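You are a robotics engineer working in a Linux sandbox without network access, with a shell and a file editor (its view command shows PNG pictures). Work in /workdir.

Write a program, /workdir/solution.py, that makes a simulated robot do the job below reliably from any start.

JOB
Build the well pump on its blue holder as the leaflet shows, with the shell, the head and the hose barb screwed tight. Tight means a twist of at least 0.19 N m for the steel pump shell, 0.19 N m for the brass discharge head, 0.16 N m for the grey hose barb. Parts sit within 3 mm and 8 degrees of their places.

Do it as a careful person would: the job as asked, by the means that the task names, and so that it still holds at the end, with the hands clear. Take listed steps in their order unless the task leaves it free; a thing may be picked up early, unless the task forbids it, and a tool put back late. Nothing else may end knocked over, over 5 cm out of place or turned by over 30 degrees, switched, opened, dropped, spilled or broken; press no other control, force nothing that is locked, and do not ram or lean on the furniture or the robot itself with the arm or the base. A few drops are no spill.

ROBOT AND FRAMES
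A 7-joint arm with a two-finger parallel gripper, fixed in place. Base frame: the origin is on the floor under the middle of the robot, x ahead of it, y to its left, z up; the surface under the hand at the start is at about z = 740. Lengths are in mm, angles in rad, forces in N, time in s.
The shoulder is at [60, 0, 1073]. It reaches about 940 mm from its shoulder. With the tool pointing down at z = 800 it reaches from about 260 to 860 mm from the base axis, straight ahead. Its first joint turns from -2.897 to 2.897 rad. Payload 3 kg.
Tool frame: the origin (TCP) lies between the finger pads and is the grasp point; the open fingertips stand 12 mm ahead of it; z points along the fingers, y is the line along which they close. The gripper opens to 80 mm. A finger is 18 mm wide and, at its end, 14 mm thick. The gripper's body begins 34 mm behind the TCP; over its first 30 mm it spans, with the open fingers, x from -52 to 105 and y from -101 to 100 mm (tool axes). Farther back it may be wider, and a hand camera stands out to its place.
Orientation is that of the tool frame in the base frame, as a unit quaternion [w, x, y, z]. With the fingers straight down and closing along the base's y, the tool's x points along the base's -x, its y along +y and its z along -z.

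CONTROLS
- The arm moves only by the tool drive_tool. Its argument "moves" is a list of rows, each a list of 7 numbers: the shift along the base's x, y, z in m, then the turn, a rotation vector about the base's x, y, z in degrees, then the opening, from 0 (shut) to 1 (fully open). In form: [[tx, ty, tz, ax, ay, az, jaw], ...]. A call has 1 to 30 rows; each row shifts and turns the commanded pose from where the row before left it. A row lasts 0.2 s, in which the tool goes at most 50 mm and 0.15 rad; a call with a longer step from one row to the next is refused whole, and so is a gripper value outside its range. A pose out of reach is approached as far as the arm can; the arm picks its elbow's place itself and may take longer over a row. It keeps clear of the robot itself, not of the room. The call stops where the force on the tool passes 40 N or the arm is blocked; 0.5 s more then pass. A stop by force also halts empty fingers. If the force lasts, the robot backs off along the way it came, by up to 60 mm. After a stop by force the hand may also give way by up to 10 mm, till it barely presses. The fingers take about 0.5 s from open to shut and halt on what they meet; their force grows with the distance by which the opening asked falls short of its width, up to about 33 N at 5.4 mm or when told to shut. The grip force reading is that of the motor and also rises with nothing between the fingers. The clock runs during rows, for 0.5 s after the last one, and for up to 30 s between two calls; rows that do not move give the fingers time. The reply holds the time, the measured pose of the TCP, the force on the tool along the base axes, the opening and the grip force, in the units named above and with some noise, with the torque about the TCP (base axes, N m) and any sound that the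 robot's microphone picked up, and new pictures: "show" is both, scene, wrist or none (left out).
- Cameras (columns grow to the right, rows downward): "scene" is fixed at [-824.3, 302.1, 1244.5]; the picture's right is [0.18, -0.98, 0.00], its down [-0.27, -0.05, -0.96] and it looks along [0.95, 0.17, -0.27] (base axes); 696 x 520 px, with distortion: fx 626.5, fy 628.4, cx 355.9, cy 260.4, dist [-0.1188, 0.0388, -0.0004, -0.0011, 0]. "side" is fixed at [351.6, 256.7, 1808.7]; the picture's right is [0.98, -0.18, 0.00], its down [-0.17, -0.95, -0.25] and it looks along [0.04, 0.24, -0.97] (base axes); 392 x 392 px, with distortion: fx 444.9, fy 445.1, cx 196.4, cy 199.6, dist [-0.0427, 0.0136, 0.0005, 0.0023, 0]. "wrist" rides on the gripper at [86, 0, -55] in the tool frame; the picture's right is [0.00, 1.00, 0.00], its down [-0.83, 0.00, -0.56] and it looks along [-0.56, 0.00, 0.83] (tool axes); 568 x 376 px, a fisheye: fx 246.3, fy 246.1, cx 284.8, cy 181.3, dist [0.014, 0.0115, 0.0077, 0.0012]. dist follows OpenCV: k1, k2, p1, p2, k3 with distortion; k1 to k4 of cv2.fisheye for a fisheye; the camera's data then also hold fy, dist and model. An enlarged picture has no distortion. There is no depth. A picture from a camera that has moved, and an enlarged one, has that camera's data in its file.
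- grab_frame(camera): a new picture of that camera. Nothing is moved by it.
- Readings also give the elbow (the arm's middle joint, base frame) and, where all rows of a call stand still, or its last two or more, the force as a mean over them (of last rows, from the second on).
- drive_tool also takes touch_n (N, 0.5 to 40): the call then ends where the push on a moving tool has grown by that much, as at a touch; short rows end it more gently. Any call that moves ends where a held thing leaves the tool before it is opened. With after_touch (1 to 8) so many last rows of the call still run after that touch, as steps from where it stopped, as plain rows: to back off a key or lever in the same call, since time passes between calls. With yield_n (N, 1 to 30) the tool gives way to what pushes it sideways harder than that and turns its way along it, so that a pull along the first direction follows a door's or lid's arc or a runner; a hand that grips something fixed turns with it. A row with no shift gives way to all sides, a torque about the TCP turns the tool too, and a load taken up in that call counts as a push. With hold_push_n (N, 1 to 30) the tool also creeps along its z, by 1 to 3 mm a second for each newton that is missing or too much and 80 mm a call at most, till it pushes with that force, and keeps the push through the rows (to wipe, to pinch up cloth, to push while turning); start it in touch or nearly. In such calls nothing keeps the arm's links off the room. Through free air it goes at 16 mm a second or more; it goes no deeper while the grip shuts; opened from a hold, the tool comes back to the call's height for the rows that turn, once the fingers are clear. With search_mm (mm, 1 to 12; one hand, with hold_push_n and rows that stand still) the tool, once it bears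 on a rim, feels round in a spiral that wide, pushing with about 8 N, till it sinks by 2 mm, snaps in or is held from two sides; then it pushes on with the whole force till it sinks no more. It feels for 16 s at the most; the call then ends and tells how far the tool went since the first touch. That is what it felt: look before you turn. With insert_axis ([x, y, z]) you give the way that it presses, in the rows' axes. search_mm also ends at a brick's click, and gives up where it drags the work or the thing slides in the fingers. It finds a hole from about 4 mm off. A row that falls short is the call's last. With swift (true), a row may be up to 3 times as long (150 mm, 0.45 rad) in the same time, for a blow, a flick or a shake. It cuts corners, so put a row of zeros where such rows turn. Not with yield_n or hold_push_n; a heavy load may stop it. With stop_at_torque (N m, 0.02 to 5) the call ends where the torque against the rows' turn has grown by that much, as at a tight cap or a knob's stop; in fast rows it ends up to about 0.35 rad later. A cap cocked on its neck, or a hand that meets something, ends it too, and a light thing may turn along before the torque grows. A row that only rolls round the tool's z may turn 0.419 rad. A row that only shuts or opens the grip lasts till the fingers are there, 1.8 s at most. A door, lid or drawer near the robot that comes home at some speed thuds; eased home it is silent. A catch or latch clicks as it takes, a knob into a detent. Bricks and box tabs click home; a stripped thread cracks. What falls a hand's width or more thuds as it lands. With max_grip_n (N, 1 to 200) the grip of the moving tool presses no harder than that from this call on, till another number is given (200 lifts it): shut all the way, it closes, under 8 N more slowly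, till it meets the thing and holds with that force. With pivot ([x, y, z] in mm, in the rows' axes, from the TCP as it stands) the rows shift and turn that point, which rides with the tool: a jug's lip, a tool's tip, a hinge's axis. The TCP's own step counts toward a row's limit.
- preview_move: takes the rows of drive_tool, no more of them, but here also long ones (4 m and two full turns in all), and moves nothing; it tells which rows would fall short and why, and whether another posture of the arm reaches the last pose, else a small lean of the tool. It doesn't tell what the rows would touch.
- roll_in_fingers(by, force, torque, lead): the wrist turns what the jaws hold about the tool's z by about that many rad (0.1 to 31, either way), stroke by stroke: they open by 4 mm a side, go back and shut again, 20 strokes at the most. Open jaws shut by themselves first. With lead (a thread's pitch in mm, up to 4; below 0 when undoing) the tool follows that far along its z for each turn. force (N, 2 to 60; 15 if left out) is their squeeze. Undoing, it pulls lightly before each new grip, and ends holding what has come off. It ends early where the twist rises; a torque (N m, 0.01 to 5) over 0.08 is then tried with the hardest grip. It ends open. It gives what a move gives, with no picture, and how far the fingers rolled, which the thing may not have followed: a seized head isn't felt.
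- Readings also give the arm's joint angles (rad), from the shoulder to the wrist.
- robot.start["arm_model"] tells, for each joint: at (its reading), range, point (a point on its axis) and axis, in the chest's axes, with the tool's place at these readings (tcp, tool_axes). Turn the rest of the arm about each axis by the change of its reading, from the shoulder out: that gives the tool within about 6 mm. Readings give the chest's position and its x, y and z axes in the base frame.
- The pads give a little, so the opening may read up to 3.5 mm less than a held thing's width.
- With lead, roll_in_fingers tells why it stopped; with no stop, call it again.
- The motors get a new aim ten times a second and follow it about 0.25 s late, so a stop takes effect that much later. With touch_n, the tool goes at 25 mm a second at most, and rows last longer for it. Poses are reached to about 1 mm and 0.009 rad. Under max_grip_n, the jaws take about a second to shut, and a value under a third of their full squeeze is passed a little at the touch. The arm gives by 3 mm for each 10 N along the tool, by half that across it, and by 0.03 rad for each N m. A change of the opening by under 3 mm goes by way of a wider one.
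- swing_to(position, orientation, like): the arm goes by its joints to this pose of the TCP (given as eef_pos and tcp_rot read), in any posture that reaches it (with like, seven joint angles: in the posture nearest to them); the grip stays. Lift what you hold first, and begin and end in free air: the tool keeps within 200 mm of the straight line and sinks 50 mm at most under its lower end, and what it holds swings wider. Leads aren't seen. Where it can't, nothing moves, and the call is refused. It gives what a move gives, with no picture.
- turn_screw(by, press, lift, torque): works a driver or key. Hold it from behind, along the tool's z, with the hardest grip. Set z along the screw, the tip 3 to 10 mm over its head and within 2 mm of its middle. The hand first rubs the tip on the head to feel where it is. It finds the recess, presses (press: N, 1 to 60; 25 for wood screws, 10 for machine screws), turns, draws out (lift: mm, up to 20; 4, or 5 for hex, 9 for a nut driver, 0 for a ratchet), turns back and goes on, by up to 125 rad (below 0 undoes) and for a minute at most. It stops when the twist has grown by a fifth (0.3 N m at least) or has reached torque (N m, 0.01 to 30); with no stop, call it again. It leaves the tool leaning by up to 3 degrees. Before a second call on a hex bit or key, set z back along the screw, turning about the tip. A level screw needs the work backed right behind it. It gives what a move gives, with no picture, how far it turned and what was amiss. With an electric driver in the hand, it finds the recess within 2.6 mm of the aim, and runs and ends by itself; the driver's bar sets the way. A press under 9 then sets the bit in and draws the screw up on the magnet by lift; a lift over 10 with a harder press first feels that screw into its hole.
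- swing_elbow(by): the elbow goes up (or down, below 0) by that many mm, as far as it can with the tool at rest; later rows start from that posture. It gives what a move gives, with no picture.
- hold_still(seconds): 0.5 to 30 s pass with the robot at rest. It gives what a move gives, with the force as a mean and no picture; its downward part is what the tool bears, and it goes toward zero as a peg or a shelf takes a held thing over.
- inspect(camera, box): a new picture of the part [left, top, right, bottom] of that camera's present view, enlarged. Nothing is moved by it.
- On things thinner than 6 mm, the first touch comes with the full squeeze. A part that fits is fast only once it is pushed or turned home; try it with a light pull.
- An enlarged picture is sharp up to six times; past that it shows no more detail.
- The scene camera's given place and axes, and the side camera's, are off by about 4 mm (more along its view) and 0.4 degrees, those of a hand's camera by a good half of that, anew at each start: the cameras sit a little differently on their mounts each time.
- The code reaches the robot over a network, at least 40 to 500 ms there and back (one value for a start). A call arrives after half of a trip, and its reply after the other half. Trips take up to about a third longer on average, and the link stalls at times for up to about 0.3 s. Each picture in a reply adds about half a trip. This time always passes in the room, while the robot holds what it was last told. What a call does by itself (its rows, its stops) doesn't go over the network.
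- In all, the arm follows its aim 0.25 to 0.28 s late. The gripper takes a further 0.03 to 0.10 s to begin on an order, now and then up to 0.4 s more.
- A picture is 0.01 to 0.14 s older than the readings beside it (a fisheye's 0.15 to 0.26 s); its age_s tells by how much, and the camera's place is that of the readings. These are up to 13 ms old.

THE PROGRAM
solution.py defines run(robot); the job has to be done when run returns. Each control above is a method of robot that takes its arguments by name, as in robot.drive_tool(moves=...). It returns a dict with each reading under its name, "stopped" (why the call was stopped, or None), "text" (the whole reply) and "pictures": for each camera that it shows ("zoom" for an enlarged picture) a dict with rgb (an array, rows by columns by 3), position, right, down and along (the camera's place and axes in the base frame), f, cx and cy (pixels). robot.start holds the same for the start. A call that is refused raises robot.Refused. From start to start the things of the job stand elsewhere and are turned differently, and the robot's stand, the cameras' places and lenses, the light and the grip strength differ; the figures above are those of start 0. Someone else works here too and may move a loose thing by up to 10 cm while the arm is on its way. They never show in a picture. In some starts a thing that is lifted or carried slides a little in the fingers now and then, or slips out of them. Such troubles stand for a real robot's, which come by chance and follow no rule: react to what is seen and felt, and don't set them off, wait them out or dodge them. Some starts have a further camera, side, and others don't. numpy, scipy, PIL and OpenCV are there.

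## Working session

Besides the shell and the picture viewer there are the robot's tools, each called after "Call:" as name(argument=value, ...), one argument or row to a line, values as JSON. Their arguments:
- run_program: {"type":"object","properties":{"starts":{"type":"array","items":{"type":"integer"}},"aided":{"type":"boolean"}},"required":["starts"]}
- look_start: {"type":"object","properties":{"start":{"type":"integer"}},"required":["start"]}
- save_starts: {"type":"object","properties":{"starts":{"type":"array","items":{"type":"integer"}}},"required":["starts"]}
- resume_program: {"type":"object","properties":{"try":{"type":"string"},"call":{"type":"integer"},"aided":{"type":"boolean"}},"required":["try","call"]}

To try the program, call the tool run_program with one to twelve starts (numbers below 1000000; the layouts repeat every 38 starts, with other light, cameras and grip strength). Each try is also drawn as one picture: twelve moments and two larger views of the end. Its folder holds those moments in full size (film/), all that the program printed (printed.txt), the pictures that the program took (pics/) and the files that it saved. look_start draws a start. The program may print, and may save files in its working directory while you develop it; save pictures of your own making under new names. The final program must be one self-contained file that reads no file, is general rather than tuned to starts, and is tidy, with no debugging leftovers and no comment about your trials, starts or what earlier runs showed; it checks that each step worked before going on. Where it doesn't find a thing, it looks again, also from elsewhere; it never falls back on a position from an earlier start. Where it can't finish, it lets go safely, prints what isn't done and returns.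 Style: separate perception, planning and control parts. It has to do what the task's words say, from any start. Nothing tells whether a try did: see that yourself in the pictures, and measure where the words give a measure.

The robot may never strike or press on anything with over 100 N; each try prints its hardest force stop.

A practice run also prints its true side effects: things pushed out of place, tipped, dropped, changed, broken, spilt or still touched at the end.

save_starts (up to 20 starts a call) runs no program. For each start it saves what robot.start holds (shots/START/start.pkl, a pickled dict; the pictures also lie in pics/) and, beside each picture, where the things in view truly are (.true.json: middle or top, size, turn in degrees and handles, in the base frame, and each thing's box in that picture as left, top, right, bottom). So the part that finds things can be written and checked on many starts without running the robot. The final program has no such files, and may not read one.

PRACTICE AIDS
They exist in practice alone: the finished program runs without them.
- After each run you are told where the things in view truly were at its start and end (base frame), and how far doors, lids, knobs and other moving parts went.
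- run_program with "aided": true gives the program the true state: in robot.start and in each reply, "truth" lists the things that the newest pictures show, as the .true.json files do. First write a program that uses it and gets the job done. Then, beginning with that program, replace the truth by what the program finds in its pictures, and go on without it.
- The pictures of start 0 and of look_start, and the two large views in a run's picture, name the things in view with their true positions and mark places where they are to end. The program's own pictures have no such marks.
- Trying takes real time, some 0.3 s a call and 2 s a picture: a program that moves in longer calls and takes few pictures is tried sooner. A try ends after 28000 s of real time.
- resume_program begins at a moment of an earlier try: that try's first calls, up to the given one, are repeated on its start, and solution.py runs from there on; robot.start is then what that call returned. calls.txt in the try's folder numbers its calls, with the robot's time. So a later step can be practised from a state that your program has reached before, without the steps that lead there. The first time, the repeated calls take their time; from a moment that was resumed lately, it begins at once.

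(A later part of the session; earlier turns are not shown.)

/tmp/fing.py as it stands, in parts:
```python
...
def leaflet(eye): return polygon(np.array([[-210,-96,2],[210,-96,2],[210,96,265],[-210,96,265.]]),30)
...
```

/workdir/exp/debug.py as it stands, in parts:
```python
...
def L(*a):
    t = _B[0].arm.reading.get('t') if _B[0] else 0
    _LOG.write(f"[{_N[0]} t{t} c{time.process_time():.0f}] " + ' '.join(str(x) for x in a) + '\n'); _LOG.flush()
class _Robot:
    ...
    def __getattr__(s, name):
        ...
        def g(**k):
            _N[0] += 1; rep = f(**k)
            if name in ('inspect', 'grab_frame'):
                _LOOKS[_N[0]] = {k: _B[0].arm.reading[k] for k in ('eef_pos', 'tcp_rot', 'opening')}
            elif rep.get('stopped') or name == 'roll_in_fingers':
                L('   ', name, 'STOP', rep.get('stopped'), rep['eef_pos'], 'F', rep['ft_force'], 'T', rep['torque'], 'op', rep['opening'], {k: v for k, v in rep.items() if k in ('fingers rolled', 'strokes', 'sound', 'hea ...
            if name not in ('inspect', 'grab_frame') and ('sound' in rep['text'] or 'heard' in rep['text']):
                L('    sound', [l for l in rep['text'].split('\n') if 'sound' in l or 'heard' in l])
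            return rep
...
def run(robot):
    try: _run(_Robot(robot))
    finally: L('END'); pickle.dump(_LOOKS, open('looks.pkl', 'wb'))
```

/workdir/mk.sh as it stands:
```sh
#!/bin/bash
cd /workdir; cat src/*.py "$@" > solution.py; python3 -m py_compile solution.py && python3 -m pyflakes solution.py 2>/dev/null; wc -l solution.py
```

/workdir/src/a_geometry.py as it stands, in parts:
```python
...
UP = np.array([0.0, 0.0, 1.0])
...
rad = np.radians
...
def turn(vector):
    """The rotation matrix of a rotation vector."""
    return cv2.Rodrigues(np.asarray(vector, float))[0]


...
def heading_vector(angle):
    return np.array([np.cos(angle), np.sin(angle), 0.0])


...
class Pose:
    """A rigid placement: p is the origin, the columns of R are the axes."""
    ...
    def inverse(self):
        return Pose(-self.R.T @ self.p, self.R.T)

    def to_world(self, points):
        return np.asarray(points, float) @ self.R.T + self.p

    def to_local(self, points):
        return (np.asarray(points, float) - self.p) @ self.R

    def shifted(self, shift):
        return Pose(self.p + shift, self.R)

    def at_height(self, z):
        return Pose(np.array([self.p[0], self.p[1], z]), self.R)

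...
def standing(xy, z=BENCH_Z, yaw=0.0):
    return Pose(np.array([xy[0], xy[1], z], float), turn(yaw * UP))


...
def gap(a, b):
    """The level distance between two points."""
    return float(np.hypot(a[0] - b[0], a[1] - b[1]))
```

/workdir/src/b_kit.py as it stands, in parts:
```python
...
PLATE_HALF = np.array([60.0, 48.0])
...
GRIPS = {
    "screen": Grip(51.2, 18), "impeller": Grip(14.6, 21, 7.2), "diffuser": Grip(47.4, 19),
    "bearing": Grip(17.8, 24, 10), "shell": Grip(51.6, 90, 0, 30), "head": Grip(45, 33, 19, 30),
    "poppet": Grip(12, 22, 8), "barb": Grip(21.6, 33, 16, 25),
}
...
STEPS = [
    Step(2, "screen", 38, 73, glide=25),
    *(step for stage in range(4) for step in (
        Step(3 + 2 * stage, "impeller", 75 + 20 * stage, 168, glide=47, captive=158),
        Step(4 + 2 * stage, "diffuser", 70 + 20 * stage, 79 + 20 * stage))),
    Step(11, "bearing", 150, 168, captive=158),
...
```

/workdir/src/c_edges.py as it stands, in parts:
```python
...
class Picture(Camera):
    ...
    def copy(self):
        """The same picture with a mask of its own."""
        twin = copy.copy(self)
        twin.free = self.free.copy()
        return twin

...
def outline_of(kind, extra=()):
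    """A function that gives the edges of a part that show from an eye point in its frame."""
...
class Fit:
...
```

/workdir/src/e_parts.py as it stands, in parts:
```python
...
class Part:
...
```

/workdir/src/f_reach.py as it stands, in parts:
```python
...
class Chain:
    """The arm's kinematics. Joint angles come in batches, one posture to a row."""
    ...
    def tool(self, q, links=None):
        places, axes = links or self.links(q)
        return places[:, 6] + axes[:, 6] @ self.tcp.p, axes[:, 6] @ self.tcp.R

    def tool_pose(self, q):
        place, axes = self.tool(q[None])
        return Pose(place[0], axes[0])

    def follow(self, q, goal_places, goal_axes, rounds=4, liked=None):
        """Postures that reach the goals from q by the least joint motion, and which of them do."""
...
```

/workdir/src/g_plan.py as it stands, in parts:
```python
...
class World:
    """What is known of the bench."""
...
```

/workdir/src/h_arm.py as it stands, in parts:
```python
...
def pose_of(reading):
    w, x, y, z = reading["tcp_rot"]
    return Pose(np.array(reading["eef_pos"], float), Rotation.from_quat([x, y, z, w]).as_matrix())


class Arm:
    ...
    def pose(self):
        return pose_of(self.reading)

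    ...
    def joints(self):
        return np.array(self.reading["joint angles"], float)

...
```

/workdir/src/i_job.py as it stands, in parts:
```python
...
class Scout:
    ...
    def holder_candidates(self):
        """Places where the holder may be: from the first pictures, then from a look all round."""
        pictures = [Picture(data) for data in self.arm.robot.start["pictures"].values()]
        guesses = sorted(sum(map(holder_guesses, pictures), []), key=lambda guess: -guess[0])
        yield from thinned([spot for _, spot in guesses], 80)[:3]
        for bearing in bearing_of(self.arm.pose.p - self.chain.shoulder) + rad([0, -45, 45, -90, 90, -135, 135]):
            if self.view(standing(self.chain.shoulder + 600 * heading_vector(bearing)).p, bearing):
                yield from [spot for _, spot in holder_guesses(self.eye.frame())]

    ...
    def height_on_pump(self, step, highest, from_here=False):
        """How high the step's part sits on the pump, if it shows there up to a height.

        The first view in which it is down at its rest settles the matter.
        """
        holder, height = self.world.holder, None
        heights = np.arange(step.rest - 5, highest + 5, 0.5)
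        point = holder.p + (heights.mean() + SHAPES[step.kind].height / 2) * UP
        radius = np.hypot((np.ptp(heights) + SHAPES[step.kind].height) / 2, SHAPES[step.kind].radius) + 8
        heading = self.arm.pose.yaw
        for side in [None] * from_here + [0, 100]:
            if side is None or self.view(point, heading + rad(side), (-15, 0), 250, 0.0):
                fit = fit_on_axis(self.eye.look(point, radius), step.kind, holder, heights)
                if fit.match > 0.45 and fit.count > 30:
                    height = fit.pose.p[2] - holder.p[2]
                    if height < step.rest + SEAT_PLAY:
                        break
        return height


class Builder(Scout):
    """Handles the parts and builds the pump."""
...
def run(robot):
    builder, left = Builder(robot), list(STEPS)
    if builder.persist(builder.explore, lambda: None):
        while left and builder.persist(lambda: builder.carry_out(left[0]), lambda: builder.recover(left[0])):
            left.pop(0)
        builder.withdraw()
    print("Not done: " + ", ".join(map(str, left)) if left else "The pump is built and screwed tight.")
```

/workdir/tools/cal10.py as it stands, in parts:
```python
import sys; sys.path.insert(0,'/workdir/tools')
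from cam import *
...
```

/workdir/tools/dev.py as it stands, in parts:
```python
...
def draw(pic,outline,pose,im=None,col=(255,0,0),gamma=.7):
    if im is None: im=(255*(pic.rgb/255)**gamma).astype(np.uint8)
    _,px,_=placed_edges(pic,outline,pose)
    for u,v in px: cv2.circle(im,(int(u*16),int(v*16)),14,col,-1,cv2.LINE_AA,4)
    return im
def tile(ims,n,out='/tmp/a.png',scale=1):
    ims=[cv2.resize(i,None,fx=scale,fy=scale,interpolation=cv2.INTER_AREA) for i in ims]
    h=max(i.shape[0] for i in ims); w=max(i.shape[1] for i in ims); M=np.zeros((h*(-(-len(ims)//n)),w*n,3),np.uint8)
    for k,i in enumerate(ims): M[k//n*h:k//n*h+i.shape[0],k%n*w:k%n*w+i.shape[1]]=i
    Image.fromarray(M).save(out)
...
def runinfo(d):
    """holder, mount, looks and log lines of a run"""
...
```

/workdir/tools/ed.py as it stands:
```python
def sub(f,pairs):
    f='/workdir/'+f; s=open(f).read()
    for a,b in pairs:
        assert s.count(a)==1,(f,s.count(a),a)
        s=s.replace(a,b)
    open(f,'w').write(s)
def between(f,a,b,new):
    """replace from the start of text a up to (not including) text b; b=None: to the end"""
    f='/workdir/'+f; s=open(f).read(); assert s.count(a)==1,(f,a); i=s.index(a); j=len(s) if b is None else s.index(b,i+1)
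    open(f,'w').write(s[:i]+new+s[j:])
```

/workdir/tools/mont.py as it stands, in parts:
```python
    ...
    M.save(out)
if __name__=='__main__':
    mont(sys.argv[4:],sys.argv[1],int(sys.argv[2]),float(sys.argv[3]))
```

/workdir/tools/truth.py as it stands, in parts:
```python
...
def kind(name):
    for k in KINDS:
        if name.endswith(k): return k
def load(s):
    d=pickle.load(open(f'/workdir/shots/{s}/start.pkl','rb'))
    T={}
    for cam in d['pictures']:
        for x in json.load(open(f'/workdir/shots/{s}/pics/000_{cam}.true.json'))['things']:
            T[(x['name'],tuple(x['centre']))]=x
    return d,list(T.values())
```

```bash
cd /workdir; python3 - <<'E'
exec(open('/workdir/tools/ed.py').read())
sub('src/i_job.py',[("for side in [None] * from_here + [0, 100]:","for side in (None, 0, 100) if from_here else (0, 100):")])
sub('exp/debug.py',[("finally: L('END');","finally: import resource; L('END', resource.getrusage(0).ru_maxrss // 1000, 'MB');")])
E
cp /tmp/leaf.pkl tools/leaf.pkl
cat > tools/mock.py <<'E'
"""Kinematic stand-in with perception stubbed by the truth: python3 tools/mock.py [-m seed] starts..."""
exec(open('/workdir/tools/dev.py').read())
sys.path.insert(0,'/workdir/tools'); import truth
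HS=pickle.load(open('/workdir/tools/holders.pkl','rb'))
def true_world(s):
    st,T=truth.load(s); w=World(); xy,yaw=HS[s]; yaw=round(yaw/(np.pi/4))*np.pi/4 if s!=5 else -np.pi/4
    w.holder=standing(xy,740,yaw)
    w.parts=[Part(truth.kind(x['name']),standing(x['centre'])) for x in T if truth.kind(x['name'])]
    lf=[x for x in T if x['name']=='well pump leaflet']
    w.leaflet=standing(lf[0]['centre'],740,rad(lf[0]['yaw']))@standing((0,-97),0) if lf else Pose(*pickle.load(open('/workdir/tools/leaf.pkl','rb'))[s])
    w.clutter=np.array([[*w.holder.to_world([x,y,0])[:2],12,835] for x in range(360,480,20) for y in range(-100,61,20)]+[[*w.holder.to_world([x,y,0])[:2],12,800] for x in (-440,-420,-400,-380) for y in range(-160,81,20)])
    return st,w
class Mock:
    class Refused(Exception): pass
    def __init__(s,n,seed=None):
        s.start,s.w=true_world(n); s.c=Chain(s.start); s.q=np.array(s.start['joint angles']); s.aim=s.tool=pose_of(s.start); s.op=80.; s.held=None; s.n=0; s.log=[]; s.on=[]; s.tq=0
        s.off=s.c.tool_pose(s.q).inverse()@s.tool; s.rng=np.random.default_rng(seed); s.seed=seed
        if seed is not None:
            for p in s.rng.choice(s.w.parts,2,replace=False):
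                for _ in range(100):
                    d=s.rng.uniform(50,100)*heading_vector(s.rng.uniform(0,7)); x=p.pose.p+d; l=s.w.holder.to_local(x)
                    if (np.abs(l[:2])>PLATE_HALF+30).any() and all(o is p or gap(x,o.pose.p)>56 for o in s.w.parts) and l[1]<s.w.holder.to_local(s.w.leaflet.p)[1]-60 and -230<l[1] and -340<l[0]<320 and gap(x,s.c.shoulder)<860:
                        p.pose=p.pose.shifted(d); break
    def reply(s,stopped=None):
        s.n+=1; x,y,z,w=Rotation.from_matrix(s.tool.R).as_quat()
        return {'stopped':stopped,'eef_pos':s.tool.p.tolist(),'tcp_rot':[w,x,y,z],'opening':s.op,'joint angles':s.q.tolist(),'torque':[0,0,s.tq],'ft_force':[0,0,0],'text':''}
    def go(s,goal):
        q,ok=s.c.follow(s.q[None],goal.p[None],goal.R[None],8)
        if not ok[0] and np.linalg.norm(s.c.tool_pose(q[0]).p-goal.p)>4: s.log.append('SHORT'); s.q=q[0]; s.aim=s.tool=s.c.tool_pose(s.q); return False
        s.q=q[0]; s.aim=s.tool=goal
        if s.held: s.held[0].pose=s.tool@s.held[1]
        return True
    def drive_tool(s,moves,show=None,**k):
        for r in moves:
            assert all(type(v) is float for v in r),r
            assert np.linalg.norm(r[:3])<=.05 and np.linalg.norm(r[3:6])<=8.59 and 0<=r[6]<=1,r
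            g=Pose(s.aim.p+1000*np.array(r[:3]),turn(rad(r[3:6]))@s.aim.R)
            if s.held and 'touch_n' in k:
                f=(g@s.held[1]).p; floor=740+(STEPS[len(s.on)].rest if gap(f,s.w.holder.p)<10 else 0)
                if f[2]<floor-.01: s.go(g.shifted((floor-f[2])*UP)); return s.reply('touch')
            if not s.go(g): return s.reply('short')
            if r[6]==0:
                if not s.held and not s.tq:
                    p=min(s.w.parts+s.on[-1:],key=lambda p:gap(p.pose.p,s.tool.p))
                    if gap(p.pose.p,s.tool.p)<4: s.held=(p,s.tool.inverse()@p.pose); s.op=GRIPS[p.kind].width; s.log.append(f"{p.kind[:2]}{np.degrees(np.arccos(min(1,-s.tool.R[2,2]))):.0f}")
                    else: s.op=0.
            else:
                s.op=80*r[6]; s.tq=0
                if s.held:
                    p=s.held[0]; s.held=None
                    if gap(p.pose.p,s.w.holder.p)<10:
                        assert p.kind==STEPS[len(s.on)].kind; p.pose=p.pose.at_height(740+STEPS[len(s.on)].rest); s.on.append(p); s.w.parts.remove(p)
                    else: s.log.append('PARK')
        return s.reply()
    def swing_to(s,position,orientation,like):
        s.q=np.array(like); w,x,y,z=orientation; s.go(Pose(np.array(position),Rotation.from_quat([x,y,z,w]).as_matrix())); return s.reply()
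    def roll_in_fingers(s,**k): s.tq=1e-9; return s.reply('tight')
    def pic(s): return dict(s.start['pictures']['wrist'],rgb=np.zeros((16,16,3),np.uint8))
    def grab_frame(s,camera): return {'pictures':{'wrist':s.pic()}}
    def inspect(s,camera,box): return {'pictures':{'zoom':s.pic()}}
R=[None]
def cp(p): return Part(p.kind,Pose(p.pose.p.copy(),np.eye(3)))
holder_guesses=lambda pic:[(1,R[0].w.holder.p)]
fit_holder=lambda *a:Fit(R[0].w.holder,1,100); fit_leaflet=lambda *a:Fit(R[0].w.leaflet,1,100)
fingertip_mount=lambda *a:np.zeros(6); fit_pose=lambda pics,o,pose,*a,**k:Fit(pose,1,100,np.zeros(6))
find_parts=lambda *a:[cp(p) for p in R[0].w.parts]; find_clutter=lambda *a:R[0].w.clutter
fit_close=lambda pic,p:Fit(Pose(min(R[0].w.parts,key=lambda o:gap(o.pose.p,p.pose.p)).pose.p,np.eye(3)),1,100)
fit_held=lambda pic,p,t:Fit(p.pose,1,100); fit_on_axis=lambda *a:Fit(R[0].on[-1].pose,1,100)
Builder.twist_held=lambda s,l:l
if os.path.exists('/workdir/tools/mock_extra.py'): exec(open('/workdir/tools/mock_extra.py').read())
if __name__=='__main__':
    a=sys.argv[1:]; seed=None
    if a[0]=='-m': seed=int(a[1]); a=a[2:]
    out=print
    for n in map(int,a):
        t=time.time(); r=R[0]=Mock(n,None if seed is None else seed*100+n)
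        print=lambda m:r.log.append('' if m.startswith('The pump is') else '['+m[:70]+']') if '['+m[:70]+']' not in r.log else 0
        run(r); out(n,f'{time.time()-t:.0f}s',r.n,'OK' if len(r.on)==14 else 'FAIL',' '.join(l for l in r.log if not re.fullmatch('[a-z][a-z]0',l)),flush=True)
E
(OMP_NUM_THREADS=1 python3 tools/mock.py $(seq 0 2 37) > /tmp/m0.txt 2>&1 &  OMP_NUM_THREADS=1 python3 tools/mock.py $(seq 1 2 37) > /tmp/m1.txt 2>&1; wait); cat /tmp/m0.txt /tmp/m1.txt | sort -n | cut -c1-330
```

```text
0 19s 288 OK sc43 di43 di43 di43 ba43 
1 31s 66 FAIL [Setback: the hand cannot get at the screen.] [Not done: step 2 (screen), step 3 (impeller), step 4 (diffuser), step ]
2 22s 289 OK sc43 di43 di43 im15 di43 im15 sh30 
3 18s 288 OK sc43 di43 im15 di43 im15 di43 im15 
4 16s 290 OK sc43 di43 di43 di43 im15 ba30 
5 16s 290 OK sc43 di43 di43 di43 im15 po15 
6 18s 291 OK sc43 di43 di43 di43 
7 17s 307 OK sc43 di43 di43 im15 di43 im43 PARK he30 ba30 
8 16s 289 OK sc43 di43 di43 di43 im15 he15 
9 17s 290 OK sc43 di43 di43 di43 sh43 he15 po30 ba15 
10 16s 288 OK sc43 di43 di43 di43 di15 sh30 po15 ba15 
11 17s 290 OK sc43 di43 di43 di43 im15 be43 sh30 he15 
12 17s 287 OK sc43 di43 di43 im15 di43 im15 di15 be15 po43 
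13 17s 290 OK sc43 di43 di43 di43 be15 
14 19s 288 OK sc43 di43 di43 im15 di43 
15 23s 333 OK sc43 di43 di43 di43 im30 PARK PARK PARK be43 
16 18s 305 OK sc43 di43 di43 di43 PARK be30 po30 
17 18s 288 OK sc43 di43 di43 di43 im15 
18 17s 289 OK sc43 di43 di43 di43 im15 be30 
19 23s 305 OK PARK sc43 di43 di43 di43 sh15 ba15 
20 20s 302 OK sc43 di43 di43 di43 im43 PARK ba30 
21 16s 290 OK sc43 di43 di43 im15 di43 im15 he43 po30 ba15 
22 18s 289 OK sc43 di43 di43 di43 be30 sh43 
23 19s 287 OK sc43 di43 di43 di43 po43 ba30 
24 20s 304 OK PARK sc43 di43 di43 im15 di43 im15 
25 17s 289 OK sc43 di43 di43 di43 di43 ba30 
26 19s 289 OK sc43 di43 di43 di43 im15 po15 
27 20s 290 OK sc43 di43 di43 di43 be30 he43 
28 17s 287 OK sc43 di43 di43 im15 di43 
29 18s 289 OK sc43 di43 di43 di43 sh15 ba15 
30 17s 287 OK sc43 di43 di43 di43 im15 
31 20s 303 OK po7 PARK sc43 di43 di43 di43 be15 sh15 ba15 
32 17s 288 OK sc43 di43 di43 di43 im15 be30 
33 17s 287 OK sc43 di43 di43 di43 be15 ba30 
34 16s 287 OK sc43 di43 di43 di43 im15 di15 ba15 
35 16s 287 OK sc43 di43 di43 di43 sh43 ba30 
36 16s 289 OK sc43 di43 di43 di43 di30 be30 sh30 
37 16s 287 OK sc43 di43 di43 im15 di43 im15 he15 
```

```bash
cd /workdir; grep -n "if from_here" src/i_job.py; ./mk.sh exp/debug.py; cp solution.py /tmp/sol_025.py
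```

```text
154:        for side in (None, 0, 100) if from_here else (0, 100):
1882 solution.py
```

Call:
run_program(
  starts=[3,7,15,19,24,31],
)

```text
start 3: the program ran to its end; ended at 1102 s after 497 calls; force stops 0; side effects: none; picture: runs/025_start3/film.png
truly, at the start (base frame, mm): intake screen middle [145.0, -421.0, 751.0], turned 73.0 degrees; cream impeller middle [76.0, -462.0, 750.0], turned -166.0 degrees; black diffuser middle [251.0, -342.0, 752.0], turned 101.0 degrees; cream impeller middle [275.0, -647.0, 750.0], turned 178.0 degrees; black diffuser middle [329.0, -446.0, 752.0], turned 109.0 degrees; cream impeller middle [247.0, -247.0, 750.0], turned -118.0 degrees; black diffuser middle [370.0, -366.0, 752.0], turned 15.0 degrees; cream impeller middle [170.0, -302.0, 750.0], turned -21.0 degrees; black diffuser middle [398.0, -493.0, 752.0], turned 53.0 degrees; green top bearing middle [169.0, -679.0, 750.0], turned 82.0 degrees; orange check poppet middle [127.0, -744.0, 752.0], turned -114.0 degrees; steel pump shell middle [45.0, -714.0, 794.0], turned 25.0 degrees; brass discharge head middle [21.0, -575.0, 762.0], turned -77.0 degrees; grey hose barb middle [249.0, -734.0, 762.0], turned -177.0 degrees
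truly, at the end (base frame, mm): intake screen middle [229.0, -532.0, 789.0], turned 77.0 degrees; cream impeller middle [229.0, -533.0, 825.0], turned -135.0 degrees; black diffuser middle [228.0, -532.0, 822.0], turned 116.0 degrees; cream impeller middle [228.0, -532.0, 845.0], turned 165.0 degrees; black diffuser middle [228.0, -532.0, 882.0], turned 94.0 degrees; cream impeller middle [228.0, -533.0, 885.0], turned -133.0 degrees; black diffuser middle [228.0, -532.0, 842.0], turned 15.0 degrees; cream impeller middle [229.0, -532.0, 865.0], turned -15.0 degrees; black diffuser middle [228.0, -532.0, 862.0], turned 37.0 degrees; green top bearing middle [228.0, -532.0, 900.0], turned 96.0 degrees; orange check poppet middle [228.0, -532.0, 947.0], turned -99.0 degrees; steel pump shell middle [228.0, -532.0, 855.0], turned 41.0 degrees; brass discharge head middle [228.0, -532.0, 923.0], turned -50.0 degrees; grey hose barb middle [228.0, -532.0, 958.0], turned -171.0 degrees; well pump leaflet middle [423.0, -794.0, 873.0], turned -130.0 degrees
Setback: the diffuser does not show where it was.
The pump is built and screwed tight.

start 7: the program ran to its end; ended at 1072 s after 499 calls; force stops 0; side effects: none; picture: runs/025_start7/film.png
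truly, at the start (base frame, mm): intake screen middle [410.0, 660.0, 751.0], turned -80.0 degrees; cream impeller middle [-2.0, 771.0, 750.0], turned 169.0 degrees; black diffuser middle [24.0, 691.0, 752.0], turned 43.0 degrees; cream impeller middle [54.0, 467.0, 750.0], turned -62.0 degrees; black diffuser middle [71.0, 782.0, 752.0], turned -106.0 degrees; cream impeller middle [413.0, 795.0, 750.0], turned 152.0 degrees; black diffuser middle [104.0, 664.0, 752.0], turned 155.0 degrees; cream impeller middle [193.0, 738.0, 750.0], turned -101.0 degrees; black diffuser middle [93.0, 551.0, 752.0], turned -163.0 degrees; green top bearing middle [203.0, 524.0, 750.0], turned -72.0 degrees; orange check poppet middle [499.0, 470.0, 752.0], turned -94.0 degrees; steel pump shell middle [316.0, 500.0, 794.0], turned 116.0 degrees; brass discharge head middle [524.0, 674.0, 762.0], turned -65.0 degrees; grey hose barb middle [311.0, 707.0, 762.0], turned 22.0 degrees
truly, at the end (base frame, mm): intake screen middle [215.0, 638.0, 789.0], turned -59.0 degrees; cream impeller middle [215.0, 638.0, 845.0], turned 120.0 degrees; black diffuser middle [215.0, 638.0, 842.0], turned 28.0 degrees; cream impeller middle [215.0, 638.0, 825.0], turned -120.0 degrees; black diffuser middle [215.0, 638.0, 882.0], turned -120.0 degrees; cream impeller middle [215.0, 638.0, 885.0], turned -120.0 degrees; black diffuser middle [214.0, 638.0, 862.0], turned 140.0 degrees; cream impeller middle [215.0, 638.0, 865.0], turned -121.0 degrees; black diffuser middle [215.0, 638.0, 822.0], turned -164.0 degrees; green top bearing middle [215.0, 638.0, 900.0], turned -71.0 degrees; orange check poppet middle [215.0, 638.0, 947.0], turned -66.0 degrees; steel pump shell middle [215.0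, 638.0, 855.0], turned 131.0 degrees; brass discharge head middle [215.0, 638.0, 923.0], turned -71.0 degrees; grey hose barb middle [215.0, 638.0, 958.0], turned 54.0 degrees; well pump leaflet middle [268.0, 962.0, 873.0], turned 3.0 degrees
Setback: the impeller does not show where it was.
The pump is built and screwed tight.

start 15: the program ran to its end; ended at 986 s after 553 calls; force stops 0; side effects: none; picture: runs/025_start15/film.png
truly, at the start (base frame, mm): intake screen middle [799.0, -7.0, 751.0], turned -160.0 degrees; cream impeller middle [646.0, 319.0, 750.0], turned 1.0 degrees; black diffuser middle [572.0, 147.0, 752.0], turned -103.0 degrees; cream impeller middle [548.0, 266.0, 750.0], turned -127.0 degrees; black diffuser middle [420.0, 237.0, 752.0], turned -148.0 degrees; cream impeller middle [814.0, 252.0, 750.0], turned -32.0 degrees; black diffuser middle [492.0, 346.0, 752.0], turned 67.0 degrees; cream impeller middle [871.0, 205.0, 750.0], turned -1.0 degrees; black diffuser middle [479.0, 195.0, 752.0], turned -40.0 degrees; green top bearing middle [942.0, 22.0, 750.0], turned 179.0 degrees; orange check poppet middle [697.0, 370.0, 752.0], turned 128.0 degrees; steel pump shell middle [849.0, 73.0, 794.0], turned 108.0 degrees; brass discharge head middle [656.0, 50.0, 762.0], turned -1.0 degrees; grey hose barb middle [852.0, -58.0, 762.0], turned -124.0 degrees
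truly, at the end (base frame, mm): intake screen middle [709.0, 193.0, 789.0], turned -146.0 degrees; cream impeller middle [709.0, 193.0, 825.0], turned 15.0 degrees; black diffuser middle [709.0, 193.0, 822.0], turned -88.0 degrees; cream impeller middle [709.0, 193.0, 845.0], turned -164.0 degrees; black diffuser middle [709.0, 193.0, 862.0], turned 152.0 degrees; cream impeller middle [709.0, 193.0, 865.0], turned -48.0 degrees; black diffuser middle [709.0, 193.0, 882.0], turned 51.0 degrees; cream impeller middle [709.0, 193.0, 885.0], turned 15.0 degrees; black diffuser middle [709.0, 193.0, 842.0], turned -85.0 degrees; green top bearing middle [709.0, 193.0, 900.0], turned 177.0 degrees; orange check poppet middle [709.0, 193.0, 947.0], turned 112.0 degrees; steel pump shell middle [709.0, 193.0, 855.0], turned 111.0 degrees; brass discharge head middle [709.0, 193.0, 923.0], turned 13.0 degrees; grey hose barb middle [709.0, 193.0, 958.0], turned -102.0 degrees; well pump leaflet middle [908.0, 452.0, 873.0], turned -51.0 degrees
Setback: the bench round the impeller does not look as before.
Setback: the bench round the barb does not look as before.
The pump is built and screwed tight.

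start 19: the program ran to its end; ended at 988 s after 575 calls; force stops 0; side effects: none; picture: runs/025_start19/film.png
truly, at the start (base frame, mm): intake screen middle [308.0, 430.0, 751.0], turned 71.0 degrees; cream impeller middle [324.0, 604.0, 750.0], turned -88.0 degrees; black diffuser middle [-19.0, 450.0, 752.0], turned -78.0 degrees; cream impeller middle [92.0, 463.0, 750.0], turned 92.0 degrees; black diffuser middle [57.0, 641.0, 752.0], turned 5.0 degrees; cream impeller middle [225.0, 430.0, 750.0], turned 69.0 degrees; black diffuser middle [98.0, 529.0, 752.0], turned -163.0 degrees; cream impeller middle [39.0, 723.0, 750.0], turned -53.0 degrees; black diffuser middle [261.0, 519.0, 752.0], turned 20.0 degrees; green top bearing middle [173.0, 534.0, 750.0], turned -99.0 degrees; orange check poppet middle [230.0, 769.0, 752.0], turned 89.0 degrees; steel pump shell middle [413.0, 760.0, 794.0], turned 83.0 degrees; brass discharge head middle [405.0, 478.0, 762.0], turned 118.0 degrees; grey hose barb middle [366.0, 679.0, 762.0], turned 47.0 degrees
truly, at the end (base frame, mm): intake screen middle [215.0, 638.0, 789.0], turned 79.0 degrees; cream impeller middle [215.0, 638.0, 845.0], turned -60.0 degrees; black diffuser middle [215.0, 638.0, 862.0], turned -138.0 degrees; cream impeller middle [215.0, 638.0, 885.0], turned 60.0 degrees; black diffuser middle [215.0, 638.0, 822.0], turned -11.0 degrees; cream impeller middle [215.0, 638.0, 865.0], turned 61.0 degrees; black diffuser middle [215.0, 638.0, 882.0], turned -178.0 degrees; cream impeller middle [215.0, 638.0, 825.0], turned -120.0 degrees; black diffuser middle [215.0, 638.0, 842.0], turned 5.0 degrees; green top bearing middle [215.0, 638.0, 900.0],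 turned -98.0 degrees; orange check poppet middle [215.0, 638.0, 947.0], turned 113.0 degrees; steel pump shell middle [215.0, 638.0, 855.0], turned 98.0 degrees; brass discharge head middle [215.0, 638.0, 923.0], turned 126.0 degrees; grey hose barb middle [215.0, 638.0, 958.0], turned 45.0 degrees; well pump leaflet middle [321.0, 926.0, 873.0], turned -3.0 degrees
Setback: the bench round the diffuser does not look as before.
Setback: the bench round the shell does not look as before.
Setback: the bench round the barb does not look as before.
The pump is built and screwed tight.

start 24: the program ran to its end; ended at 422 s after 308 calls; force stops 0; side effects: none; picture: runs/025_start24/film.png
truly, at the start (base frame, mm): intake screen middle [677.0, -481.0, 751.0], turned 23.0 degrees; cream impeller middle [516.0, -285.0, 750.0], turned 156.0 degrees; black diffuser middle [626.0, -176.0, 752.0], turned 178.0 degrees; cream impeller middle [356.0, 100.0, 750.0], turned -3.0 degrees; black diffuser middle [616.0, 81.0, 752.0], turned -97.0 degrees; cream impeller middle [423.0, -197.0, 750.0], turned -42.0 degrees; black diffuser middle [541.0, 33.0, 752.0], turned 46.0 degrees; cream impeller middle [452.0, 20.0, 750.0], turned 179.0 degrees; black diffuser middle [456.0, -94.0, 752.0], turned -20.0 degrees; green top bearing middle [332.0, -486.0, 750.0], turned 149.0 degrees; orange check poppet middle [418.0, -308.0, 752.0], turned -56.0 degrees; steel pump shell middle [597.0, -306.0, 794.0], turned 46.0 degrees; brass discharge head middle [655.0, -37.0, 762.0], turned 125.0 degrees; grey hose barb middle [669.0, -391.0, 762.0], turned -108.0 degrees
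truly, at the end (base frame, mm): intake screen middle [538.0, -165.0, 789.0], turned 58.0 degrees; cream impeller middle [538.0, -165.0, 865.0], turned 152.0 degrees; black diffuser middle [626.0, -176.0, 752.0], turned 178.0 degrees; cream impeller middle [357.0, 101.0, 750.0], turned -15.0 degrees; black diffuser middle [538.0, -165.0, 822.0], turned -122.0 degrees; cream impeller middle [538.0, -165.0, 825.0], turned -30.0 degrees; black diffuser middle [539.0, -165.0, 842.0], turned 31.0 degrees; cream impeller middle [538.0, -165.0, 845.0], turned 151.0 degrees; black diffuser middle [539.0, -165.0, 862.0], turned -20.0 degrees; green top bearing middle [332.0, -486.0, 750.0], turned 149.0 degrees; orange check poppet middle [418.0, -308.0, 752.0], turned -56.0 degrees; steel pump shell middle [597.0, -306.0, 794.0], turned 46.0 degrees; brass discharge head middle [655.0, -37.0, 762.0], turned 125.0 degrees; grey hose barb middle [669.0, -391.0, 762.0], turned -108.0 degrees; blue tape reel middle [403.0, 250.0, 748.0], turned -90.0 degrees; yellow gasket carton middle [500.0, 250.0, 749.0], turned -6.0 degrees
Setback: the robot refused swing_to: it found no way there; nothing moved.
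Setback: the robot refused swing_to: it found no way there; nothing moved.
Setback: the robot refused swing_to: it found no way there; nothing moved.
Setback: the robot refused swing_to: it found no way there; nothing moved.
Setback: the robot refused swing_to: it found no way there; nothing moved.
Setback: the robot refused swing_to: it found no way there; nothing moved.
Setback: the robot refused swing_to: it found no way there; nothing moved.
Setback: the robot refused swing_to: it found no way there; nothing moved.
Setback: the robot refused swing_to: it found no way there; nothing moved.
Setback: the robot refused swing_to: it found no way there; nothing moved.
Setback: the robot refused swing_to: it found no way there; nothing moved.
Setback: the robot refused swing_to: it found no way there; nothing moved.
Not done: step 9 (impeller), step 10 (diffuser), step 11 (bearing), step 12 (shell), step 13 (head), step 14 (poppet), step 15 (barb)

start 31: the program ran to its end; ended at 1093 s after 633 calls; force stops 0; side effects: none; picture: runs/025_start31/film.png
truly, at the start (base frame, mm): intake screen middle [543.0, 461.0, 751.0], turned -6.0 degrees; cream impeller middle [131.0, 477.0, 750.0], turned -59.0 degrees; black diffuser middle [297.0, 532.0, 752.0], turned -163.0 degrees; cream impeller middle [413.0, 549.0, 750.0], turned 135.0 degrees; black diffuser middle [129.0, 741.0, 752.0], turned 143.0 degrees; cream impeller middle [96.0, 665.0, 750.0], turned 22.0 degrees; black diffuser middle [36.0, 478.0, 752.0], turned 134.0 degrees; cream impeller middle [24.0, 684.0, 750.0], turned 40.0 degrees; black diffuser middle [207.0, 488.0, 752.0], turned 20.0 degrees; green top bearing middle [554.0, 646.0, 750.0], turned -135.0 degrees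; orange check poppet middle [249.0, 704.0, 752.0], turned -42.0 degrees; steel pump shell middle [473.0, 743.0, 794.0], turned 54.0 degrees; brass discharge head middle [469.0, 450.0, 762.0], turned -12.0 degrees; grey hose barb middle [202.0, 759.0, 762.0], turned 161.0 degrees
truly, at the end (base frame, mm): intake screen middle [265.0, 638.0, 789.0], turned 25.0 degrees; cream impeller middle [265.0, 638.0, 885.0], turned -60.0 degrees; black diffuser middle [265.0, 638.0, 862.0], turned -164.0 degrees; cream impeller middle [265.0, 638.0, 865.0], turned -180.0 degrees; black diffuser middle [265.0, 638.0, 882.0], turned 128.0 degrees; cream impeller middle [265.0, 638.0, 845.0], turned 0.0 degrees; black diffuser middle [265.0, 638.0, 822.0], turned 75.0 degrees; cream impeller middle [265.0, 638.0, 825.0], turned 60.0 degrees; black diffuser middle [265.0, 638.0, 842.0], turned -10.0 degrees; green top bearing middle [265.0, 638.0, 900.0], turned -138.0 degrees; orange check poppet middle [265.0, 638.0, 947.0], turned -80.0 degrees; steel pump shell middle [265.0, 638.0, 855.0], turned 38.0 degrees; brass discharge head middle [265.0, 638.0, 923.0], turned 13.0 degrees; grey hose barb middle [265.0, 638.0, 958.0], turned 142.0 degrees; well pump leaflet middle [224.0, 962.0, 873.0], turned -2.0 degrees
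Setback: the shell does not go onto the pump.
The pump is built and screwed tight.
```

```bash
cd /workdir; python3 tools/chk.py 025; grep -h END runs/025_*/log.txt
```

```text
# 025_start3 [497 t1101.8 c79] END  holder [ 228.28 -532.32  740.58
   54 s2 inhand 0.63 164 [ 1.73 -0.01 -0.33] [0.02 0.09 0.03]
   259 s10 close 0.1 [5.51 3.31]
   259 s10 SETBACK take the diffuser does not show where it was
   285 s10 survey 6 min 0.62
   touches s4:90 s6:109 s8:130 s10:150 s12:155 s15:233 6
# 025_start7 [499 t1071.8 c76] END  holder [215.   637.95 740.33
   54 s2 inhand 0.7 173 [ 1.43 -0.33 -1.87] [-0.16  0.53 -0.15]
   70 s3 close 0.05 [-4.76  5.91]
   70 s3 SETBACK take the impeller does not show where it was
   96 s3 survey 13 min 0.77
   154 s5 inhand 0.62 105 [ 0.05 -0.23 -0.  ] [  0.05   0.03 -13.69]
   214 s7 inhand 0.69 103 [ 0.43 -0.42  0.11] [  4.49  -0.02 -16.91]
   272 s9 parked [ 55.19 477.76 740.33]
   358 s12 inhand 0.69 137 [ 1.51 -0.26 -1.68] [-0.11  0.4   0.  ]
   touches s9:24 s12:155 s13:202 s15:236 s15:232 5
# 025_start15 [553 t985.9 c89] END 4 holder [709.17 193.23 740.46
   238 s9 SETBACK take the bench round the impeller does not look as before
   264 s9 survey 7 min 0.63
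   284 s9 parked [454.53 220.71 740.46]
   355 s11 parked [482.9  192.52 740.46]
   385 s12 close 0.38 [ 0.25 -0.93]
   492 s15 SETBACK take the bench round the barb does not look as before
   518 s15 survey 1 min 0.65
   touches s7:147 s9:24 s11:90 s12:156 4
# 025_start19 [575 t988.4 c99] END 4 holder [215.05 637.98 739.63
   59 s2 parked [ 15.12 557.79 739.63]
   76 s2 inhand 0.74 172 [ 1.62 -0.03 -0.87] [-0.32  1.61 -0.29]
   123 s4 SETBACK take the bench round the diffuser does not look as before
   149 s4 survey 12 min 0.76
   249 s7 inhand 0.79 100 [-0.99  0.04  0.  ] [ 0.02  0.04 10.94]
   365 s12 SETBACK take the bench round the shell does not look as before
   391 s12 survey 4 min 0.77
   504 s15 SETBACK take the bench round the barb does not look as before
   530 s15 survey 1 min 0.77
   touches s2:22 s4:88 s9:155 s11:172 s12:155 s13:199 6
# 025_start24 [308 t422.3 c62] END 4 holder [ 537.98 -164.92  739.5 
   57 s2 inhand 0.5 146 [ 0.29 -0.52  0.  ] [0. 0. 0.]
   61 s2 parked [ 538.03 -424.92  739.5 ]
   67 s2 close 0.39 [0.71 0.02]
   75 s2 inhand 0.72 165 [ 1.08 -0.04 -1.64] [-0.18  1.44 -0.15]
   162 s5 inhand 0.66 101 [ 0.25  0.03 -0.  ] [ 0.02  0.05 18.84]
   283 s9 SETBACK put_on the robot refused swing_to: it found no way there; nothing moved
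   285 s9 SETBACK put_down the robot refused swing_to: it found no way there; nothing moved
   287 s9 SETBACK put_down the robot refused swing_to: it found no way there; nothing moved
   289 s9 SETBACK put_down the robot refused swing_to: it found no way there; nothing moved
   291 s9 SETBACK put_down the robot refused swing_to: it found no way there; nothing moved
   293 s9 SETBACK put_down the robot refused swing_to: it found no way there; nothing moved
   295 s9 SETBACK put_down the robot refused swing_to: it found no way there; nothing moved
   297 s9 SETBACK put_down the robot refused swing_to: it found no way there; nothing moved
   299 s9 SETBACK put_down the robot refused swing_to: it found no way there; nothing moved
   touches s2:18 s3:160 s4:88 s6:108 s9:22 5
# 025_start31 [633 t1092.7 c85] END  holder [264.99 638.05 739.41
   61 s2 parked [364.97 458.04 739.41]
   78 s2 inhand 0.72 156 [ 2.03  0.   -0.8 ] [-0.01  0.29 -0.01]
   164 s5 inhand 0.71 100 [-0.31  0.06  0.  ] [ -0.01   0.02 -10.04]
   358 s12 inhand 0.76 108 [-1.04  5.03  0.73] [-1.95  0.27 -1.81]
   448 s12 SETBACK put_on the shell does not go onto the pump
   456 s12 parked [ 84.97 498.07 739.41]
   480 s12 survey 4 min 0.77
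   touches s2:22 s4:88 s5:182 s10:148 s12:251 s12:250 s12:250 s12:251 s12:250 s12:251 s12:251 s12:250 s12:251 s12:91 s12:154 s15:232 16
[553 t985.9 c89] END 495 MB
[575 t988.4 c99] END 495 MB
[308 t422.3 c62] END 495 MB
[497 t1101.8 c79] END 495 MB
[633 t1092.7 c85] END 495 MB
[499 t1071.8 c76] END 495 MB
```

```bash
cd /workdir; tail -32 runs/025_start24/log.txt | cut -c1-200 | head -16; tail -30 runs/025_start24/calls.txt | cut -c1-260 | head -12; ls runs/025_start24
```

```text
[215 t314.3 c54]   close 0.68 [-0.97  0.61]
[220 t321.6 c54]   taken op 15.0 held [-5.87 -0.02 22.14]
[223 t324.4 c55]   inhand 0.8 103 [-0.55  0.01 -0.15] [-0.15 -0.    0.55]
[235 t339.2 c55]   released 113.8 rest 115
[236 t339.2 c55]   axis 0.81 92 [  0.4   0.7 117. ] 0.5
[236 t339.2 c55] == step 8 (diffuser)
[236 t339.2 c55]  take diffuser [457. -93.] [-72. -81.] lean 43 head -45 cost 2.7
[240 t344.7 c56]   wide dif[457 -94]0.88 dif[ 627 -164]0.57
[242 t349.6 c56]   close 0.72 [-1.83 -0.59]
[249 t358.4 c56]   taken op 46.9 held [-12.9   -0.04  13.82]
[252 t361.3 c56]   inhand 0.76 148 [-0.25  0.01 -0.24] [0. 0. 0.]
[267 t377.7 c56]   released 109.8 rest 110
[268 t377.7 c57]   axis 0.67 149 [  0.6   0.8 110.8] 0.4
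[268 t377.7 c57] == step 9 (impeller)
[268 t377.7 c57]  take impeller [356. 100.] [-264. -182.] lean 15 head 45 cost 2.0
[272 t383.1 c58]   wide imp[356 101]0.65
267 377.7 s drive_tool
268 377.8 s inspect
269 380.5 s drive_tool
270 382.3 s swing_to
271 383.1 s drive_tool
272 383.2 s inspect
273 388.2 s drive_tool
274 388.3 s inspect
275 389.6 s drive_tool
276 392.0 s drive_tool
277 392.8 s drive_tool
278 393.6 s drive_tool
calls.txt
film
film.png
log.txt
looks.pkl
pics
printed.txt
solution.py
state2.pkl
state3.pkl
state4.pkl
state5.pkl
state6.pkl
state7.pkl
state8.pkl
state9.pkl
```

```bash
cd /workdir; sed -n '/^\[27[2-9]/p;/^\[28[0-5]/p' runs/025_start24/log.txt | cut -c1-200; sed -n '277,290p' runs/025_start24/calls.txt; echo; sed -n '/^\[3[45][0-9]/p;/^\[36[0-9]/p;/^\[37[0-9]/p' runs/025_start31/log.txt | cut -c1-170; for s in 3 7 15 19; do echo "# $s"; grep -B3 -A2 SETBACK runs/025_start$s/log.txt | grep -v "==\|released\|axis" | cut -c1-250; done
```

```text
[272 t383.1 c58]   wide imp[356 101]0.65
[274 t388.2 c58]   close 0.65 [-0.53 -0.15]
[282 t398.3 c58]   taken op 14.2 held [-5.41 -0.08 22.15]
[283 t398.3 c58] SETBACK put_on the robot refused swing_to: it found no way there; nothing moved
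[285 t399.3 c59] SETBACK put_down the robot refused swing_to: it found no way there; nothing moved
277 392.8 s drive_tool
278 393.6 s drive_tool
279 394.4 s drive_tool
280 395.2 s drive_tool
281 396.8 s drive_tool
282 398.3 s drive_tool
283 399.3 s drive_tool
284 400.5 s drive_tool
285 401.7 s drive_tool
286 403.1 s drive_tool
287 404.5 s drive_tool
288 405.7 s drive_tool
289 407.1 s drive_tool
290 408.4 s drive_tool

[340 t499.4 c60]   released 149.3 rest 150
[341 t499.4 c60]   axis 0.7 129 [ -0.1  -0.  151. ] 0.3
[341 t499.4 c60] == step 12 (shell)
[341 t499.4 c62]  take shell [474. 744.] [209. 106.] lean 43 head 45 cost 2.2
[345 t506.4 c63]   wide she[474 744]0.92
[347 t511.2 c63]   close 0.49 [-1.14 -0.52]
[355 t521.4 c63]   taken op 53.6 held [-61.43  -0.2   66.86]
[358 t524.9 c64]   inhand 0.76 108 [-1.04  5.03  0.73] [-1.95  0.27 -1.81]
[361 t528.1 c64]   inhand 0.77 108 [-0.01  0.01 -0.01] [0. 0. 0.]
[365 t531.4 c64]     drive_tool STOP stopped in row 9: the force on the tool changed by as much as was asked; the commanded pose now lies on the row's line, as far along 
[367 t535.4 c64]   inhand 0.77 108 [ 0.02 -0.02  0.02] [0. 0. 0.]
[376 t543.2 c64]     drive_tool STOP stopped in row 9: the force on the tool changed by as much as was asked; the commanded pose now lies on the row's line, as far along 
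[378 t547.1 c64]   inhand 0.75 108 [-0.01 -0.   -0.01] [0. 0. 0.]
# 3
[253 t450.0 c52]  take diffuser [ 328. -446.] [-132.   10.] lean 0 head 90 cost 0.5
[257 t456.0 c53]   wide dif[ 328 -448]0.83
[259 t461.8 c53]   close 0.1 [5.51 3.31]
[259 t461.8 c53] SETBACK take the diffuser does not show where it was
[285 t498.4 c67] survey 6 she[  46 -714]0.87 hea[  22 -575]0.89 bea[ 169 -679]0.98 pop[ 128 -744]0.95 dif[ 383 -487]0.93 bar[ 249 -733]0.62
# 7
[64 t126.5 c33]  take impeller [ 54. 468.] [-161. -170.] lean 0 head 90 cost 0.9
[68 t135.0 c34]   wide dif[ 92 551]0.83 bea[203 524]0.72 imp[ 53 468]0.67
[70 t140.8 c35]   close 0.05 [-4.76  5.91]
[70 t140.8 c35] SETBACK take the impeller does not show where it was
[96 t165.5 c47] survey 13 she[317 500]0.92 hea[524 675]0.83 bea[205 525]0.89 pop[500 471]0.90 dif[104 663]0.94 dif[ 94 551]0.94 dif[ 24 690]0.89 dif[ 73 782]0.89 imp[414 795]0.91 imp[194 738]0.88 imp[ -2 771]0.87 imp[-12 515]0.83 bar[311 706]0.77
# 15
[234 t336.5 c52]  take impeller [872. 205.] [107. 123.] lean 30 head 60 cost 6.6
[238 t341.4 c53]   wide pop[951 294]0.76 imp[871 205]0.79
[238 t341.4 c53] SETBACK take the bench round the impeller does not look as before
[264 t363.7 c64] survey 7 she[850  72]0.90 hea[656  49]0.86 bea[943  22]0.90 pop[698 370]0.95 dif[492 347]0.91 imp[872 204]0.91 bar[852 -57]0.63
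--
[488 t838.6 c82]  take barb [852. -57.] [278. -77.] lean 0 head 180 cost 1.0
[492 t844.4 c83]   wide 
[492 t844.4 c83] SETBACK take the bench round the barb does not look as before
[518 t866.5 c88] survey 1 bar[853 -58]0.65
# 19
[119 t185.1 c44]  take diffuser [ 57. 642.] [-158.    4.] lean 43 head -45 cost 2.3
[123 t191.4 c45]   wide bea[173 532]0.77 pop[ 16 557]0.84 dif[-20 447]0.92 dif[ 99 529]0.86 dif[ 58 641]0.80 dif[250 529]0.73 imp[ 93 462]0.71
[123 t191.4 c45] SETBACK take the bench round the diffuser does not look as before
[149 t207.8 c59] survey 12 she[414 760]0.92 hea[405 478]0.85 bea[173 534]0.89 pop[ 15 557]0.89 dif[262 519]0.93 dif[ 99 529]0.92 dif[ 57 641]0.88 dif[-18 450]0.84 imp[325 605]0.90 imp[ 93 463]0.77 imp[225 430]0.76 bar[366 681]0.77
--
[361 t497.0 c78]  take shell [414. 760.] [199. 122.] lean 15 head 60 cost 1.9
[365 t507.9 c79]   wide she[412 760]0.90 pop[468 848]0.78 bar[366 680]0.61
[365 t507.9 c79] SETBACK take the bench round the shell does not look as before
[391 t523.6 c86] survey 4 she[413 760]0.91 hea[406 478]0.85 pop[ 15 557]0.91 bar[366 680]0.77
--
[499 t825.7 c95]  take barb [366. 680.] [151.  42.] lean 15 head -165 cost 1.4
[504 t832.9 c95]   wide 
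[504 t832.9 c95] SETBACK take the bench round the barb does not look as before
[530 t852.8 c98] survey 1 bar[367 681]0.77
```

```bash
cd /workdir; cat > /tmp/v.py <<'E'
exec(open('/workdir/tools/dev.py').read())
H,log,pic=runinfo('/workdir/runs/025_start31')
print([ (n,l[:90]) for n,l in log if 450<n<505 and ('inhand' in l or 'take' in l or 'close' in l)])
p=pic(358); c=pic(347)
tool=p.tool
# held pose before the look
hp=np.array([-61.43,-0.2,66.86]); part=Part('shell',Pose(tool.to_world(hp),np.eye(3)))
print(H.to_local(part.pose.p))
f=fit_held(p,part,tool); print(f.match,f.count,H.to_local(f.pose.p),np.degrees(f.pose.tilt))
im=draw(p,outline_of('shell'),part.pose); im=draw(p,outline_of('shell'),f.pose,im,(0,255,0))
tile([im,(255*(p.rgb/255)**.7).astype(np.uint8)],2)
E
python3 /tmp/v.py
```

```text
[(452, 'inhand 0.74 108 [ 0.03 -0.02  0.03] [0. 0. 0.]'), (480, 'take shell [ 82. 502.] [-183. -136.] lean 0 head 75 cost 0.8'), (485, 'close 0.51 [-0.49 -1.83]'), (490, 'taken op 52.4 held [-0.44  0.   89.89]'), (493, 'inhand 0.69 129 [ 1.4  -0.05 -0.85] [-0.07  0.36 -0.  ]')]
[ 1.85537454e+00 -5.21964660e-02  1.78297096e+02]
0.7153812771225428 60 [  0.55325461  -2.78396113 178.93039297] 1.7201173322102932
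```

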